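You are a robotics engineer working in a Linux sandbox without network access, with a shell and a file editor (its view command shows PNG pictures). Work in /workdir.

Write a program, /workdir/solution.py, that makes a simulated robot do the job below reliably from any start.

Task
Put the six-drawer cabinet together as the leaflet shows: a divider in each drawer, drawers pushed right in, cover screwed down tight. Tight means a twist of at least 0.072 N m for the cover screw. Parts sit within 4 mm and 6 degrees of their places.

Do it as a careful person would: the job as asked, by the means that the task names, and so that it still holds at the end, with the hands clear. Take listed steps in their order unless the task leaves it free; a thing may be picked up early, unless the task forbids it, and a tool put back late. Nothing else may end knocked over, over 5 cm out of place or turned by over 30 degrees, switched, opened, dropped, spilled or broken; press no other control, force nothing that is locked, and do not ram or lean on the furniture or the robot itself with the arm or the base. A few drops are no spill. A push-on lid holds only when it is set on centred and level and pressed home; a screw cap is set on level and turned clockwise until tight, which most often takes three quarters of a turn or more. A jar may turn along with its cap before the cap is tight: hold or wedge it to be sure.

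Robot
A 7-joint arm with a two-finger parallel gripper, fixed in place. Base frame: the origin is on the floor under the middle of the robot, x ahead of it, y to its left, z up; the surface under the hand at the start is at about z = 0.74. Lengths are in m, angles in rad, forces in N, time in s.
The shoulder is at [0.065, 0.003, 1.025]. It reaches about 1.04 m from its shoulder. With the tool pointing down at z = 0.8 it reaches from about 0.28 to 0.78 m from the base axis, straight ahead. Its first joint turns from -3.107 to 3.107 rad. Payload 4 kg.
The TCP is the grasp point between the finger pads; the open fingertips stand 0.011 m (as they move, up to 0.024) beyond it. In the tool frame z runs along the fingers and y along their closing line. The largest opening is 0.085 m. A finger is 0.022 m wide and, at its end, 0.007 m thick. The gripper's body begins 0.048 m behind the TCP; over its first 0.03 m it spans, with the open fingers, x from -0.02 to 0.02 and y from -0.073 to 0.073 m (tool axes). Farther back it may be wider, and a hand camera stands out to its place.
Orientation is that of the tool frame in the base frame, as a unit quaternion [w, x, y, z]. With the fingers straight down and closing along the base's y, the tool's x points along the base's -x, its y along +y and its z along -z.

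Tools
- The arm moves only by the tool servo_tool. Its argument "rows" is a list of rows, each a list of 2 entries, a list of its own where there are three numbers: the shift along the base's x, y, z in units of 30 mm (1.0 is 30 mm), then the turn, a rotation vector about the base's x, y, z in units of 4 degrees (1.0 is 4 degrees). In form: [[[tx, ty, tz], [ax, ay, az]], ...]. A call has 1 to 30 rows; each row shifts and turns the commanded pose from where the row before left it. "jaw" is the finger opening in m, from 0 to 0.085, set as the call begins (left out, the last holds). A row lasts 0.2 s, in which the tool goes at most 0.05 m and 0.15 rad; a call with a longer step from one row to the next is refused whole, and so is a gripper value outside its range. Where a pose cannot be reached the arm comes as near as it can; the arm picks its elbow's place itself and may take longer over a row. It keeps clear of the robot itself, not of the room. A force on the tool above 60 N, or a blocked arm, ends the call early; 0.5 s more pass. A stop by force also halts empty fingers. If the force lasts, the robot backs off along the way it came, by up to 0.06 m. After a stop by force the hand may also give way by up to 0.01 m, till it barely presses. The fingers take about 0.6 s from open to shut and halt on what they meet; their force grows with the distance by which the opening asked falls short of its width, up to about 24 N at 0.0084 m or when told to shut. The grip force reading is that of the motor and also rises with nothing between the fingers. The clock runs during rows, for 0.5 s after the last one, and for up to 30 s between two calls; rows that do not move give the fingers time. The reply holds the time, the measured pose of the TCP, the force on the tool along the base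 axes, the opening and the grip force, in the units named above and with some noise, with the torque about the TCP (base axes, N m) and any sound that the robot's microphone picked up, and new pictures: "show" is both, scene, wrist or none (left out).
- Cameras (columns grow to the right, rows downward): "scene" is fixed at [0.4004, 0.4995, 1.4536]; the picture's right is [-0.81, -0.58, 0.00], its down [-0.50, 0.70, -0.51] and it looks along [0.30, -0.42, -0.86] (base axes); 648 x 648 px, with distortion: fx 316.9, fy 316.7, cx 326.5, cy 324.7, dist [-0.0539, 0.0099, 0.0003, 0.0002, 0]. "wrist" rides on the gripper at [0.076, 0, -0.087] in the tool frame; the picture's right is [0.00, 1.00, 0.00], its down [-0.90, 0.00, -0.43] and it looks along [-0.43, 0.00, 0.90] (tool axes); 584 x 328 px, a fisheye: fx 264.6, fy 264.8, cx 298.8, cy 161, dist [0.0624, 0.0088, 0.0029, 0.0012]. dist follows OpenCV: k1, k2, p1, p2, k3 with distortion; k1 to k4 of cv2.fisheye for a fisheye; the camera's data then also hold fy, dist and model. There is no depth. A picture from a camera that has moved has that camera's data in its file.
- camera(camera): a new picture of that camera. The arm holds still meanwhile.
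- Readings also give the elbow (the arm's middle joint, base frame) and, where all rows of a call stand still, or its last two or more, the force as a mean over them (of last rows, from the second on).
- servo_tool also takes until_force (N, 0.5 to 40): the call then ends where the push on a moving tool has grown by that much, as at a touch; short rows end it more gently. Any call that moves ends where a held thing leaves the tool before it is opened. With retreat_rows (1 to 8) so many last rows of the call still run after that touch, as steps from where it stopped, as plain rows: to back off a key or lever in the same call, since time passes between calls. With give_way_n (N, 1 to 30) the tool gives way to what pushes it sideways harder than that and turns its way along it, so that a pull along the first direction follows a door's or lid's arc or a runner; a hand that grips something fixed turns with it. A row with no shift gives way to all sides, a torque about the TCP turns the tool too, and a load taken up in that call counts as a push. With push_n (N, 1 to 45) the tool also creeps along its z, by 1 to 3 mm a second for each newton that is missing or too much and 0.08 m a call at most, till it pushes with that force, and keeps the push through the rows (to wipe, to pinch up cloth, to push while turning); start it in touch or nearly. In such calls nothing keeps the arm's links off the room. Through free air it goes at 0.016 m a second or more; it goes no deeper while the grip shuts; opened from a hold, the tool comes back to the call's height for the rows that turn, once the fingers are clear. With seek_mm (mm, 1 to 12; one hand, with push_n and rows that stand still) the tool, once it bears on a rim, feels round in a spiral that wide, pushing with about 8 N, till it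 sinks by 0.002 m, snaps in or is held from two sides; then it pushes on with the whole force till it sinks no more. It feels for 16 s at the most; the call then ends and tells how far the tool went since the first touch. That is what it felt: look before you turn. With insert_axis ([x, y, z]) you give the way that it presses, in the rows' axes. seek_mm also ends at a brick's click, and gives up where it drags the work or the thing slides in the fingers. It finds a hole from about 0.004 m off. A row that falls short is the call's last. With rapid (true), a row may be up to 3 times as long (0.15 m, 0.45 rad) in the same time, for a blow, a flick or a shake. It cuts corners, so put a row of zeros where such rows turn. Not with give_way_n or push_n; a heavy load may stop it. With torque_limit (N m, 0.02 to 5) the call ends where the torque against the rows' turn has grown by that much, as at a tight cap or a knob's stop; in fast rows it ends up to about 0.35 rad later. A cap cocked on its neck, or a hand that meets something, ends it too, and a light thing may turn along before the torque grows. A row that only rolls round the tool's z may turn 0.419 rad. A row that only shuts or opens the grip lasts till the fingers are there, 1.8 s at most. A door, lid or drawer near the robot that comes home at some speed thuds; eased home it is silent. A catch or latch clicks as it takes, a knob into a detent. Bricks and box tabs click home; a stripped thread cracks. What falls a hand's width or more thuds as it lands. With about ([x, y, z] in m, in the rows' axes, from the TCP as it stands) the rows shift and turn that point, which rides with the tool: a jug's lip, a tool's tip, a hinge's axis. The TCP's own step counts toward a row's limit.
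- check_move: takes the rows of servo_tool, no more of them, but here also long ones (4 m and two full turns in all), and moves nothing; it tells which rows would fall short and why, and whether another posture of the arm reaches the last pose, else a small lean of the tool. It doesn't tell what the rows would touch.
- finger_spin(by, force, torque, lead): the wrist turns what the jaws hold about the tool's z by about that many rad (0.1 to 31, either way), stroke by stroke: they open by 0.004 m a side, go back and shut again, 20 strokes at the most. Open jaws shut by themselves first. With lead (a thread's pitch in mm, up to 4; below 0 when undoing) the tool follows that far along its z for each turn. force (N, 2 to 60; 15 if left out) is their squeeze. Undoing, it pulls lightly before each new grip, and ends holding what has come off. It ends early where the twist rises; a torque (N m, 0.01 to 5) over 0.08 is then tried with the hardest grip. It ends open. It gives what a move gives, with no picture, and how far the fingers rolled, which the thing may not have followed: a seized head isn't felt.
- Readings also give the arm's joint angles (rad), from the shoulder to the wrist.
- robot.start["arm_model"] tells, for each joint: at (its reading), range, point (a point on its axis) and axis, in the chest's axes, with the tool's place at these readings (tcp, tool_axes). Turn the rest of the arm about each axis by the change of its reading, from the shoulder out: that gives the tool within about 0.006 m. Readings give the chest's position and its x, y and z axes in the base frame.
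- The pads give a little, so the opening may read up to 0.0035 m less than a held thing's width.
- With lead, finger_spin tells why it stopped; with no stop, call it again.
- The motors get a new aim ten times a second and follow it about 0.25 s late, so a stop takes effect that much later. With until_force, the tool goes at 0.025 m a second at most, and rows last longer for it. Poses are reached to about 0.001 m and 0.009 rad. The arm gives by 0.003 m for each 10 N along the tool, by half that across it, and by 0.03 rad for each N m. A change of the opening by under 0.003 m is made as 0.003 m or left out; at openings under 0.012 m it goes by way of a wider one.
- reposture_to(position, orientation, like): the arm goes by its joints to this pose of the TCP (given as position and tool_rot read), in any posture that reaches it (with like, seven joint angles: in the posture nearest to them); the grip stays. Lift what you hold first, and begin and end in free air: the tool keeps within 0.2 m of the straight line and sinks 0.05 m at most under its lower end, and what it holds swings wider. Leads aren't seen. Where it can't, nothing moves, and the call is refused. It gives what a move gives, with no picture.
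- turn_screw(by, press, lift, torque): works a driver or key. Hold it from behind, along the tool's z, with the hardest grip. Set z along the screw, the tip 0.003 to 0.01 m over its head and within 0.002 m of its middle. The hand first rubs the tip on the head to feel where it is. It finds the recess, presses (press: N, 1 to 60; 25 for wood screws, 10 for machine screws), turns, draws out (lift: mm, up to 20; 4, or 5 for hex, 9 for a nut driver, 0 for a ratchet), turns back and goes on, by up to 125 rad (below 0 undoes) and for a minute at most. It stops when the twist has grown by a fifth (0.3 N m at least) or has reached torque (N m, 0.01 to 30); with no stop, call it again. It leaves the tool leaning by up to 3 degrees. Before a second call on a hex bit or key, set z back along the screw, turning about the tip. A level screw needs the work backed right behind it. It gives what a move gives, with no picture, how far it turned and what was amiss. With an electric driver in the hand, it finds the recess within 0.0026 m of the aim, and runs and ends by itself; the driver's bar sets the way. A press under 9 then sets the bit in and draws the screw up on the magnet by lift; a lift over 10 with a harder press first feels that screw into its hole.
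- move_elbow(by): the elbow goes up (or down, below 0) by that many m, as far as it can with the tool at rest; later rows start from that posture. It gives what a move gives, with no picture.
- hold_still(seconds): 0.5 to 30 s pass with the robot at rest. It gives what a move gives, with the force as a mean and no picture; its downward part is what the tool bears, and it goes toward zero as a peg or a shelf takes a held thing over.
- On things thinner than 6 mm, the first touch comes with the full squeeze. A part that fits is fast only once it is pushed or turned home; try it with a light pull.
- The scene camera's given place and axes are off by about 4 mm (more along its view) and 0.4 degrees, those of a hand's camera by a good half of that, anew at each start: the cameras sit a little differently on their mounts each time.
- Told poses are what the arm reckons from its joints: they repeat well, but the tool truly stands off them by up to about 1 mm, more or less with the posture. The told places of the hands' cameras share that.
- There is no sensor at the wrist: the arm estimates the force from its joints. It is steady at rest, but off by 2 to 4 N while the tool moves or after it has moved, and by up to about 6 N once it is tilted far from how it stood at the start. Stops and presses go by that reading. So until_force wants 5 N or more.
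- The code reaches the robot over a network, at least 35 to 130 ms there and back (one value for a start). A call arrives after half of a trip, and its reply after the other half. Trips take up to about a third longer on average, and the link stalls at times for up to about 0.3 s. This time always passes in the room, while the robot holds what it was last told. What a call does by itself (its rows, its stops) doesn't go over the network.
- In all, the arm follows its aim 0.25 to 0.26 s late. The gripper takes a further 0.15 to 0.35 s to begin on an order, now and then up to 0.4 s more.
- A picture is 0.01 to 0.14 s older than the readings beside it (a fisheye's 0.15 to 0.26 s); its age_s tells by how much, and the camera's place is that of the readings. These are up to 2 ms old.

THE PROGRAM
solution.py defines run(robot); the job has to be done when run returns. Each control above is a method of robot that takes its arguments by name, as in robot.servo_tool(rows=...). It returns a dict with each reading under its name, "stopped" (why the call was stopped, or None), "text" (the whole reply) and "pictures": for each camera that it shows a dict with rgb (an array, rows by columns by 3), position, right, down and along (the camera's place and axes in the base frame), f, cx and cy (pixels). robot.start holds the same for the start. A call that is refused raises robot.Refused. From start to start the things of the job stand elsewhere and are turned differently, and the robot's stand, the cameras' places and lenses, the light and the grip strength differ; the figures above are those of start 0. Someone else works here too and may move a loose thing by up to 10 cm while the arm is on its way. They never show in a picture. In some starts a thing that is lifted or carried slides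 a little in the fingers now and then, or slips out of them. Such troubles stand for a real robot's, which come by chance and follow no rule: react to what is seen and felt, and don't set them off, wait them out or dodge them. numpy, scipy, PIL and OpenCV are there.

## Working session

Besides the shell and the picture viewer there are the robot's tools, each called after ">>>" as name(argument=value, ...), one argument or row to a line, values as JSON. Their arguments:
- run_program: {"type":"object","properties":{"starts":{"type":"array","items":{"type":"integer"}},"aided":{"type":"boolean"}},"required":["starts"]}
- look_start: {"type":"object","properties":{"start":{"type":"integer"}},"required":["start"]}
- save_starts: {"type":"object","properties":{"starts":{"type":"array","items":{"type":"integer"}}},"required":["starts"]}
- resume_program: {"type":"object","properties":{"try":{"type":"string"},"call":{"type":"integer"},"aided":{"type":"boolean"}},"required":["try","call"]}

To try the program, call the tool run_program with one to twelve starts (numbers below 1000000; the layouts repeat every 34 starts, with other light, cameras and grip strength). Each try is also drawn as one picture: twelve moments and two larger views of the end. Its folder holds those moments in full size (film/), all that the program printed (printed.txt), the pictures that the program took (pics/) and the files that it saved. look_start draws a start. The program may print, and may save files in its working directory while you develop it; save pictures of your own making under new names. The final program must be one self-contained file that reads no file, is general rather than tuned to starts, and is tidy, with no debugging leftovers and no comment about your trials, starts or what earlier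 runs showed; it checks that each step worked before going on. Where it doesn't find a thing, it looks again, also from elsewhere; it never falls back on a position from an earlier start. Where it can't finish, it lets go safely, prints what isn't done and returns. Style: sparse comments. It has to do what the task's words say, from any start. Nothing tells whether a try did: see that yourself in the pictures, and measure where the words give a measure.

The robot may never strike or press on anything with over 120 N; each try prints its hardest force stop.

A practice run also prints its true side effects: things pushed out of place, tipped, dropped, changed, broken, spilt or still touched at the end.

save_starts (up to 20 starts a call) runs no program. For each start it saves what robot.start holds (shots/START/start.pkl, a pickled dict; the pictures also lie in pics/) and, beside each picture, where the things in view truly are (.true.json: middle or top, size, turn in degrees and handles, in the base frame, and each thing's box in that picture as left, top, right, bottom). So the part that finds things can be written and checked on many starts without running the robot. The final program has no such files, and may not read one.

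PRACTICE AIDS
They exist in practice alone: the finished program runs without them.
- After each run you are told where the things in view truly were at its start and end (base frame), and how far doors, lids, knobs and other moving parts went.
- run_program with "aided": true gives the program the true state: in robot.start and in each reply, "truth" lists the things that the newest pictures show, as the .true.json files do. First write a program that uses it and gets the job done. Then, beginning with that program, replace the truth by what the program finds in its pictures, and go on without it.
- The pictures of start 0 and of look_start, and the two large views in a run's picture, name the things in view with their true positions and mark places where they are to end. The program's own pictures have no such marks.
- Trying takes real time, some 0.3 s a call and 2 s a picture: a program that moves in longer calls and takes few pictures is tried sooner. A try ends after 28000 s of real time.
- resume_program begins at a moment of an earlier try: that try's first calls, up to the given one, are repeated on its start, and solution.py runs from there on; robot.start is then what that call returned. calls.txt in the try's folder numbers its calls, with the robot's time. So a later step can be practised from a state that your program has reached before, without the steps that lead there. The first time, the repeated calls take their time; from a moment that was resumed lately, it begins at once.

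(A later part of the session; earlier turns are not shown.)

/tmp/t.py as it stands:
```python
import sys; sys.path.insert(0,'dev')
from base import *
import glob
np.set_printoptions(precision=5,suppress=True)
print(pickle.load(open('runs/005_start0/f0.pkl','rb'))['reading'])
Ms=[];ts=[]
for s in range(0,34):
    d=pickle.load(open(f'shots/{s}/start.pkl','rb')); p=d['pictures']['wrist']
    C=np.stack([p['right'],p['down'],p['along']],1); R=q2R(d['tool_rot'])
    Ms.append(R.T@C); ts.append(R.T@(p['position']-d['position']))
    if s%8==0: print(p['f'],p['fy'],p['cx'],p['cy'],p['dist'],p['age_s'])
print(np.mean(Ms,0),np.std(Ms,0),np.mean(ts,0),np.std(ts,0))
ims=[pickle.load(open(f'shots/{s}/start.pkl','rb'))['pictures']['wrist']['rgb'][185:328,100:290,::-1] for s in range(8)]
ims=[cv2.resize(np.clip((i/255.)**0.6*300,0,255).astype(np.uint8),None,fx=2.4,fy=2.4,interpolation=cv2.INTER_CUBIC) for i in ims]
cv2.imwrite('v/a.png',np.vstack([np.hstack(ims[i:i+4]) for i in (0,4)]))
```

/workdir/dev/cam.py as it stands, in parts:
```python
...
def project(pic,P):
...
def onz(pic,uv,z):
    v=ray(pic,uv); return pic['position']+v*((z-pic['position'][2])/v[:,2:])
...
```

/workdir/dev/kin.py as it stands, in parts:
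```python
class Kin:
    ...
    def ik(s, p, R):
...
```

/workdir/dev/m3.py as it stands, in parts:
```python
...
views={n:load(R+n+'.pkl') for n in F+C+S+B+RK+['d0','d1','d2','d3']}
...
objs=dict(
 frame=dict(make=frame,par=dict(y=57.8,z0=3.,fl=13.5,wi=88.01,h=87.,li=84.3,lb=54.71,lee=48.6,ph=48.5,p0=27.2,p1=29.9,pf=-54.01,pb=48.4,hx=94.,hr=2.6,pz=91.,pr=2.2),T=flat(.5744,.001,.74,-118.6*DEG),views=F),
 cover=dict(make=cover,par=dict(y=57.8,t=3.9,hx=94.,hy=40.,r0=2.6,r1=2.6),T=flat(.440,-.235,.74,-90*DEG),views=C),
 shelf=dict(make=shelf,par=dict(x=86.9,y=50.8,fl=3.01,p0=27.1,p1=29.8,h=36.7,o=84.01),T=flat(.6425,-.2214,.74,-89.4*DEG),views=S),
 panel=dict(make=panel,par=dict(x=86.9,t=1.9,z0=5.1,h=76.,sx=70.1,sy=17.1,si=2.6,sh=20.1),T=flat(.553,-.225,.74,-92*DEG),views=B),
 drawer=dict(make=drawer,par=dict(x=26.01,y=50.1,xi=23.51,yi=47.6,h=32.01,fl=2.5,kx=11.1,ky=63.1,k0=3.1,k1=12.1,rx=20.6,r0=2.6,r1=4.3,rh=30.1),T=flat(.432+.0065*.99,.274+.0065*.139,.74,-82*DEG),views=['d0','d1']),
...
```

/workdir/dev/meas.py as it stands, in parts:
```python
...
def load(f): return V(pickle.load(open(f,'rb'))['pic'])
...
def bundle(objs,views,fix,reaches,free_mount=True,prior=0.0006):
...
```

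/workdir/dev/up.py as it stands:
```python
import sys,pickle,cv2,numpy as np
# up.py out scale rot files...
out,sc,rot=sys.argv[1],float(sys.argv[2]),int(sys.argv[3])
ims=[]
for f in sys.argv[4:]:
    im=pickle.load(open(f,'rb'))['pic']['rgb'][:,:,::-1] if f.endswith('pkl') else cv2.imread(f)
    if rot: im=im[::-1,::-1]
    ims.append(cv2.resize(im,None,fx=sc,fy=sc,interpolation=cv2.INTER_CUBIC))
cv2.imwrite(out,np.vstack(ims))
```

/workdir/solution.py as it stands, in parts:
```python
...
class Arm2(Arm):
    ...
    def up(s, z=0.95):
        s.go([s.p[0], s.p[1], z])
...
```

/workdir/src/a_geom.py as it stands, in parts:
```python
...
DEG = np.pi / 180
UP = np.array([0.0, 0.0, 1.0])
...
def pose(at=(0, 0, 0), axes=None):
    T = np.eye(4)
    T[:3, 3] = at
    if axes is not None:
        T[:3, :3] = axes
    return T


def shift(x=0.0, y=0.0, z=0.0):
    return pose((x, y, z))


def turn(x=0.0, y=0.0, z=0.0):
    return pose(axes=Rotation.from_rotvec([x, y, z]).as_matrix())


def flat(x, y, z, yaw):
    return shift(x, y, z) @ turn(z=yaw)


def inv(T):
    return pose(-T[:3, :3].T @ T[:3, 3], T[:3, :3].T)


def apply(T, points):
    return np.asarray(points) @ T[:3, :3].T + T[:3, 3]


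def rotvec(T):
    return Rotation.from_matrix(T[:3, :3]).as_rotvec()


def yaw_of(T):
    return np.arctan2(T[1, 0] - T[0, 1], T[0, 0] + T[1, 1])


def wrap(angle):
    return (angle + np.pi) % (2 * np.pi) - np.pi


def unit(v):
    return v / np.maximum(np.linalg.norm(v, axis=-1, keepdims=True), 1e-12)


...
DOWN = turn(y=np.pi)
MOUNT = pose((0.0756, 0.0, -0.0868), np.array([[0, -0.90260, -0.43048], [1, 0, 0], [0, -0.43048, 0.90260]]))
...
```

View /workdir/v/a.png

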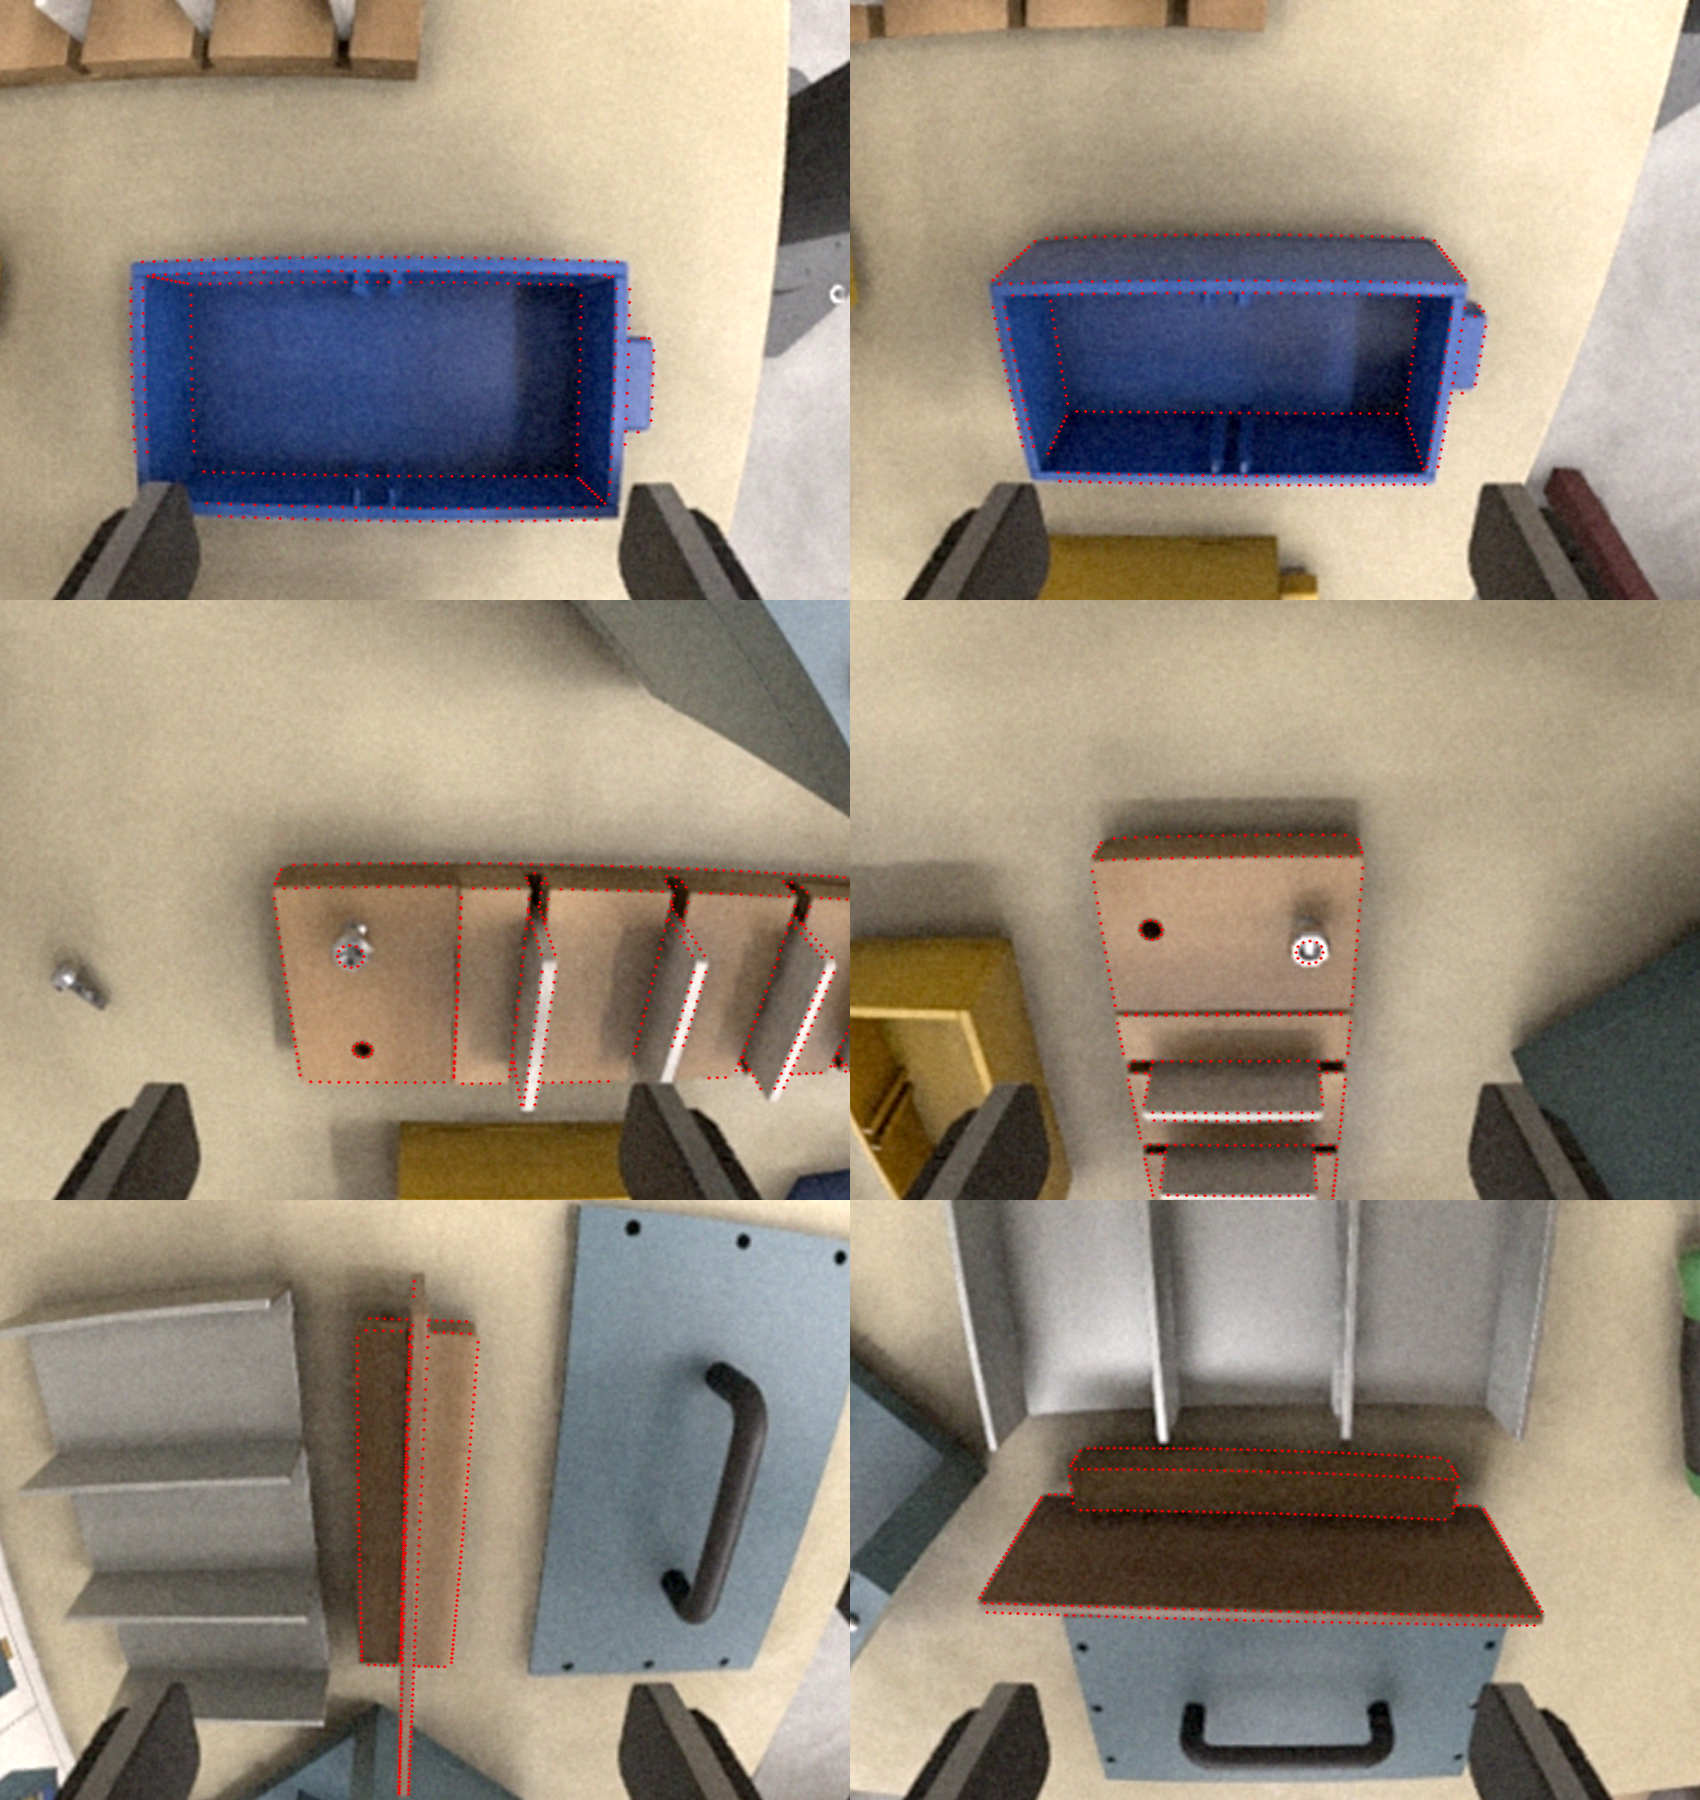

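```bash
cd /workdir; cat > dev/m4.py <<'E'
exec(open('/workdir/dev/m3.py').read().split("for o in objs.values(): o['free']=[]")[0])
objs['frame']['par'].update(z0=3.6,fl=15.,h=87.6,ph=49.4,pz=90.5,y=57.95)
objs['shelf']['par'].update(x=86.99,y=50.99,fl=4.,h=36.9,o=84.3)
objs['panel']['par'].update(x=86.99,sy=19.2,sh=19.5,t=1.85)
objs['drawer']['par'].update(y=50.02,xi=23.3,yi=47.3,fl=3.,kx=10.9,ky=62.7,k0=4.,k1=13.8,r0=2.3,r1=4.1)
objs['rack']['par'].update(x=29.9,y0=-102.3,y2=144.4,h=14.,h2=13.1,hx=18,hy=126.6,hr=2.6,sz=24,sr=4.2,dx=22.45)
for o in objs.values(): o['free']=[]
fix=pickle.load(open('dev/fix1.pkl','rb'))@pose((0,0.5e-3,-1.1e-3))
fix=bundle(objs,views,fix,[4,4,3,2,2],prior=0.0004)
fixed=(('shelf','x'),('shelf','y'),('rack','b'),('rack','pitch'),('rack','dx'),('panel','z0'),('panel','x'),('panel','si'),('drawer','x'),('drawer','rx'),('drawer','rh'))
for n,o in objs.items(): o['free']=[k for k in o['par'] if (n,k) not in fixed]
fix=bundle(objs,views,fix,[3,3,2,2,2,1.5,1.5,1.5,1.5],prior=0.0005)
pickle.dump(fix,open('dev/fix2.pkl','wb'))
def ortho(v,T,xs,ys,z):
    X,Y=np.meshgrid(xs,ys); P=apply(T,np.stack([X,Y,X*0+z],-1)*MM); uv=v.project(P).astype(np.float32)
    return cv2.remap(v.img,uv[...,0],uv[...,1],cv2.INTER_CUBIC)[:,:,::-1]
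def tile(n,T,cx,cy,z,g):
    im=np.clip(ortho(views[n],T,cx+np.arange(-12,12,.06),cy+np.arange(-12,12,.06),z)*g,0,255).astype(np.uint8).copy()
    for i in range(-12,12): k=int((i+12)/.06); L=20 if i%5==0 else 8; cv2.line(im,(k,0),(k,L),(0,0,255)); cv2.line(im,(0,k),(L,k),(0,0,255))
    return im
T=objs['drawer']['T'];K=objs['rack']['T']
r1=[tile('d0',T,s*20,0,32,3) for s in (1,-1)]+[tile('d1',T,s*20,0,32,3) for s in (1,-1)]
r2=[tile('s0',K,18,126.6,24,1.6),tile('s2',K,18,126.6,24,1.6),tile('s1',K,18,126.6,24,1.6),tile('s4',K,18,126.6,24,1.6)]
exec(open('dev/cam.py').read())
v=views['s0']; q=dict(v.pic); q.update(position=v.cam[:3,3],right=v.cam[:3,0],down=v.cam[:3,1],along=v.cam[:3,2])
c=onz(q,[[100+78/2.2,390/2.2]],0.743)[0]; print(c)
S=flat(c[0],c[1],0.74,0)
r3=[tile(n,S,0,0,3,1.6) for n in ('s0','s1','s4','s5')]
cv2.imwrite('v/a.png',np.vstack([np.hstack(r) for r in (r1,r2,r3)]))
E
time python3 dev/m4.py | tail -9
```

```text
med res 0.20119863748550415 20319 fix mm [ 2.14  -0.664  1.505] deg [-0.141 -0.018  0.076]
per view std [0.236 0.281 0.361 0.235 0.572 0.304]
frame [574.452   1.071 740.   ] -118.38 {'y': 57.76, 'z0': 3.94, 'fl': 15.55, 'wi': 87.87, 'h': 87.99, 'li': 84.22, 'lb': 53.95, 'lee': 48.51, 'ph': 49.8, 'p0': 27.17, 'p1': 29.9, 'pf': -53.75, 'pb': 48.28, 'hx': 94.0, 'hr': 2.67, 'pz': 90.57, 'pr': 2.19}
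cover [ 440.242 -234.991  740.   ] -89.82 {'y': 58.08, 't': 5.78, 'hx': 94.02, 'hy': 40.03, 'r0': 2.66, 'r1': 2.62}
shelf [ 642.565 -221.379  740.   ] -89.24 {'x': 86.99, 'y': 50.99, 'fl': 3.52, 'p0': 27.24, 'p1': 29.86, 'h': 36.72, 'o': 84.39}
panel [ 552.737 -224.421  740.   ] -91.91 {'x': 86.99, 't': 1.78, 'z0': 5.1, 'h': 76.32, 'sx': 70.2, 'sy': 19.18, 'si': 2.6, 'sh': 18.94}
drawer [439.174 276.196 740.   ] -82.25 {'x': 26.01, 'y': 50.14, 'xi': 23.26, 'yi': 47.38, 'h': 31.79, 'fl': 3.73, 'kx': 10.86, 'ky': 62.54, 'k0': 4.05, 'k1': 13.44, 'rx': 20.6, 'r0': 1.83, 'r1': 5.19, 'rh': 30.1}
rack [545.963 178.82  740.   ] -85.82 {'pitch': 34.0, 'x': 29.8, 's': 2.18, 'y0': -102.78, 'y1': 102.57, 'y2': 145.01, 'b': 5.1, 'h': 13.61, 'h2': 12.85, 'dx': 22.45, 'dt': 1.45, 'dh': 31.85, 'hx': 18.02, 'hy': 127.1, 'hr': 2.61, 'sz': 22.25, 'sr': 4.25}
[0.754 0.198 0.743]
real	0m13.493s
user	0m23.294s
sys	0m0.262s
```

View /workdir/v/a.png

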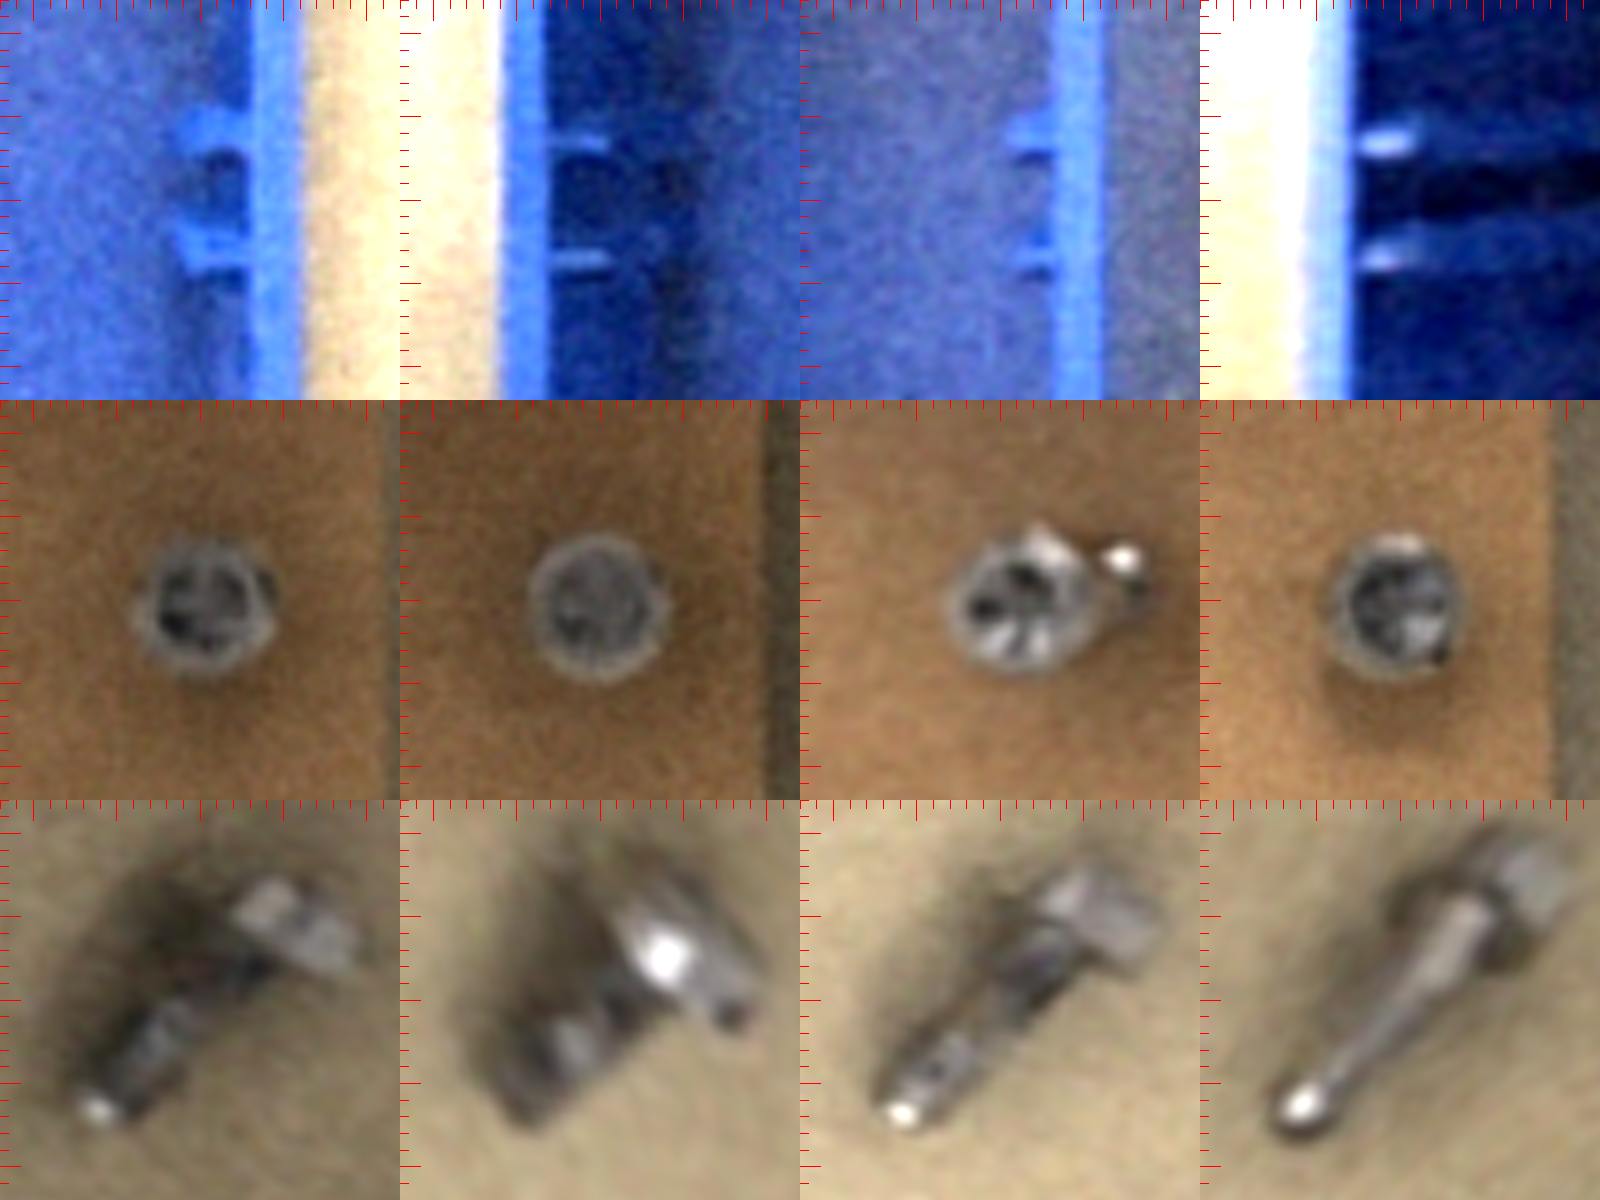

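```bash
cd /workdir
cat > src/b_arm.py <<'E'


# ---------------------------------------------------------------- the arm

class Kinematics:
    def __init__(self, start):
        model, chest = start['arm_model'], np.array(start['chest axes'], float).T
        self.zero = np.array(model['at'])
        self.points = np.array(model['point']) @ chest.T + start['chest position']
        self.axes = unit(np.array(model['axis']) @ chest.T)
        self.tool = pose(chest @ model['tcp'] + start['chest position'], chest @ np.array(model['tool_axes']).T)
        self.shoulder = np.r_[self.points[0, :2], self.points[1, 2]]
        self.hand = np.linalg.norm(self.tool[:3, 3] - self.points[5])
        self.span = np.linalg.norm(self.points[[3, 5]] - [self.shoulder, self.points[3]], axis=1).sum()

    def polar(self, p):
        d = p[:2] - self.shoulder[:2]
        return np.hypot(*d), np.arctan2(d[1], d[0])

    def spare(self, T):
        """How much farther the arm could stretch at this pose."""
        return self.span - np.linalg.norm(T[:3, 3] - self.hand * T[:3, 2] - self.shoulder)

    def joints(self, T):
        """Joint angles for a pose, with the elbow up."""
        wrist = T[:3, 3] - self.hand * T[:3, 2]
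        radius, bearing = self.polar(wrist)
        upper = np.linalg.norm(self.points[3] - self.shoulder)
        fore = self.span - upper
        d = min(np.linalg.norm(wrist - self.shoulder), self.span - 1e-4)
        elbow = np.arccos(np.clip((d * d - upper ** 2 - fore ** 2) / (2 * upper * fore), -1, 1))
        lift = np.arctan2(radius, wrist[2] - self.shoulder[2]) - np.arctan2(fore * np.sin(elbow), upper + fore * np.cos(elbow))
        R = inv(turn(z=bearing) @ turn(y=lift + elbow)) @ T @ turn(z=np.pi)
        return np.array([bearing, lift, 0, elbow, np.arctan2(R[1, 2], R[0, 2]), np.arccos(np.clip(R[2, 2], -1, 1)),
                         np.arctan2(R[2, 1], -R[2, 0])])
E
cat dev/base.py dev/kin.py src/a_geom.py src/b_arm.py > /tmp/t.py; cat >> /tmp/t.py <<'E'
np.set_printoptions(precision=3,suppress=True)
d=pickle.load(open('shots/0/start.pkl','rb')); k=Kin(d); K=Kinematics(d); print(K.shoulder,K.hand,K.span)
for p,yaw,tilt in (([0.5,0.1,0.8],np.pi,0),([0.6,-0.2,0.9],2.,0.3),([0.6,0.3,0.9],-2.,-0.4)):
    T=flat(*p,yaw)@turn(y=tilt)@DOWN
    print(k.ik(T[:3,3],T[:3,:3])[0],K.joints(T))
E
python3 /tmp/t.py
```

```text
[ 0.06  -0.     1.025] 0.309501179319428 0.7353361570868016
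[ 0.221  0.66   0.     1.819  0.     0.662 -0.221] [0.224 0.66  0.    1.82  0.    0.662 0.224]
[-0.23   0.635  0.     1.499  0.317  0.845 -1.103] [-0.228  0.635  0.     1.5   -0.318  0.845  1.106]
[0.606 1.351 0.    0.    0.236 2.126 0.627] [ 0.607  1.337  0.     0.033 -0.233  2.108 -0.62 ]
```

```bash
cd /workdir; python3 - <<'E'
s=open('src/b_arm.py').read()
s=s.replace("""np.arctan2(R[1, 2], R[0, 2]), np.arccos(np.clip(R[2, 2], -1, 1)),
                         np.arctan2(R[2, 1], -R[2, 0])])""","""-np.arctan2(R[1, 2], R[0, 2]),
                         np.arccos(np.clip(R[2, 2], -1, 1)), -np.arctan2(R[2, 1], -R[2, 0])])""")
s+='''

def lean_and_yaw(T):
    """A tool's orientation as a yaw from DOWN and a lean that follows it."""
    axis = np.cross(-UP, T[:3, 2])
    lean = unit(axis) * np.arctan2(np.linalg.norm(axis), -T[2, 2])
    return lean, yaw_of(turn(*-lean) @ T @ DOWN)


def tool_pose(at, yaw, lean=(0, 0, 0)):
    return pose(at) @ turn(*lean) @ turn(z=yaw) @ DOWN


class Arm:
    def __init__(self, robot):
        self.robot, self.kin = robot, Kinematics(robot.start)
        self.note(robot.start)

    def note(self, reply):
        w, x, y, z = reply['tool_rot']
        self.tool = pose(reply['position'], Rotation.from_quat([x, y, z, w]).as_matrix())
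        self.joints, self.force = np.array(reply['joint angles']), np.array(reply['force'])
        self.width, self.stopped, self.reply = reply['width'], reply['stopped'], reply
        return reply

    def between(self, A, B, pace, spin):
        """Poses on the way from A to B; the wrist turns the way that its last joint allows."""
        (lean_a, yaw_a), (lean_b, yaw_b) = lean_and_yaw(A), lean_and_yaw(B)
        sweep = wrap(yaw_b - yaw_a)
        if abs(sweep) > 0.3:
            qa, qb = self.kin.joints(A), self.kin.joints(B)
            needed = qb[6] - qa[6] + qb[0] - qa[0]
            sweep = needed + wrap(sweep - needed)
        count = int(max(np.linalg.norm(B[:3, 3] - A[:3, 3]) / pace,
                        np.hypot(sweep, np.linalg.norm(lean_b - lean_a)) / spin)) + 1
        return [tool_pose(A[:3, 3] + t * (B[:3, 3] - A[:3, 3]), yaw_a + t * sweep, lean_a + t * (lean_b - lean_a))
                for t in np.arange(1, count + 1) / count]

    def move(self, *goals, pace=0.035, spin=0.11, rest=0, show='none', **options):
        """Goes through the poses in straight lines; False if the arm was stopped on the way."""
        path = [self.tool]
        for goal in goals:
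            path += self.between(path[-1], goal, pace, spin)
        path += path[-1:] * rest
        rows = [[((B[:3, 3] - A[:3, 3]) / 0.03).tolist(), (rotvec(B @ inv(A)) / (4 * DEG)).tolist()]
                for A, B in zip(path, path[1:])]
        for i in range(0, len(rows), 30):
            self.note(self.robot.servo_tool(rows=rows[i:i + 30], show=show if i + 30 >= len(rows) else 'none', **options))
            if self.stopped:
                return False
        return True

    def reposture(self, T):
        x, y, z, w = Rotation.from_matrix(T[:3, :3]).as_quat().tolist()
        self.note(self.robot.reposture_to(position=T[:3, 3].tolist(), orientation=[w, x, y, z],
                                          like=self.kin.joints(T).tolist()))
'''
open('src/b_arm.py','w').write(s)
E
cat > dev/e3.py <<'E'
import pickle
def run(robot):
    a=Arm(robot); out=[]
    tr=[t for t in robot.start['truth'] if t['name']=='cabinet frame'][0]
    def snap(name):
        out.append((name,a.reply['pictures']['wrist'],{k:v for k,v in a.reply.items() if k!='pictures'}))
        print(name,a.reply['position'],a.reply['joint angles'],a.stopped)
    def cam(at,yaw,pitch):
        R=turn(z=yaw)@turn(y=pitch)@DOWN
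        return pose(np.array(at)-R[:3,:3]@MOUNT[:3,3])@R
    for i,(az,r,pitch) in enumerate([(-35,.5,28),(-10,.56,30),(15,.5,26),(38,.58,32),(62,.52,28)]):
        T=cam([.06+r*np.cos(az*DEG),r*np.sin(az*DEG),1.12],np.pi+az*DEG,pitch*DEG)
        if i==0:
            a.reposture(T); a.move(T,rest=2,show='wrist')
        else: a.move(T,rest=2,show='wrist')
        print(np.round(T[:3,3],4)); snap('s%d'%i)
    c=np.array(tr['centre']); az=a.kin.polar(c)[1]
    for i,(dy,pitch,dist) in enumerate([(-100,10,.24),(0,25,.21),(100,10,.24)]):
        R=turn(z=np.pi+az+dy*DEG)@turn(y=pitch*DEG)@DOWN
        T=cam(c-dist*(R@MOUNT)[:3,2],np.pi+az+dy*DEG,pitch*DEG)
        while a.kin.spare(T)<0.02: T=shift(-0.01*np.cos(az),-0.01*np.sin(az))@T
        a.move(T,rest=2,show='wrist'); print(np.round(T[:3,3],4)); snap('f%d'%i)
    pickle.dump(out,open('views.pkl','wb'))
E
cat src/a_geom.py src/b_arm.py dev/e3.py > solution.py
```

```text
(no output)
```

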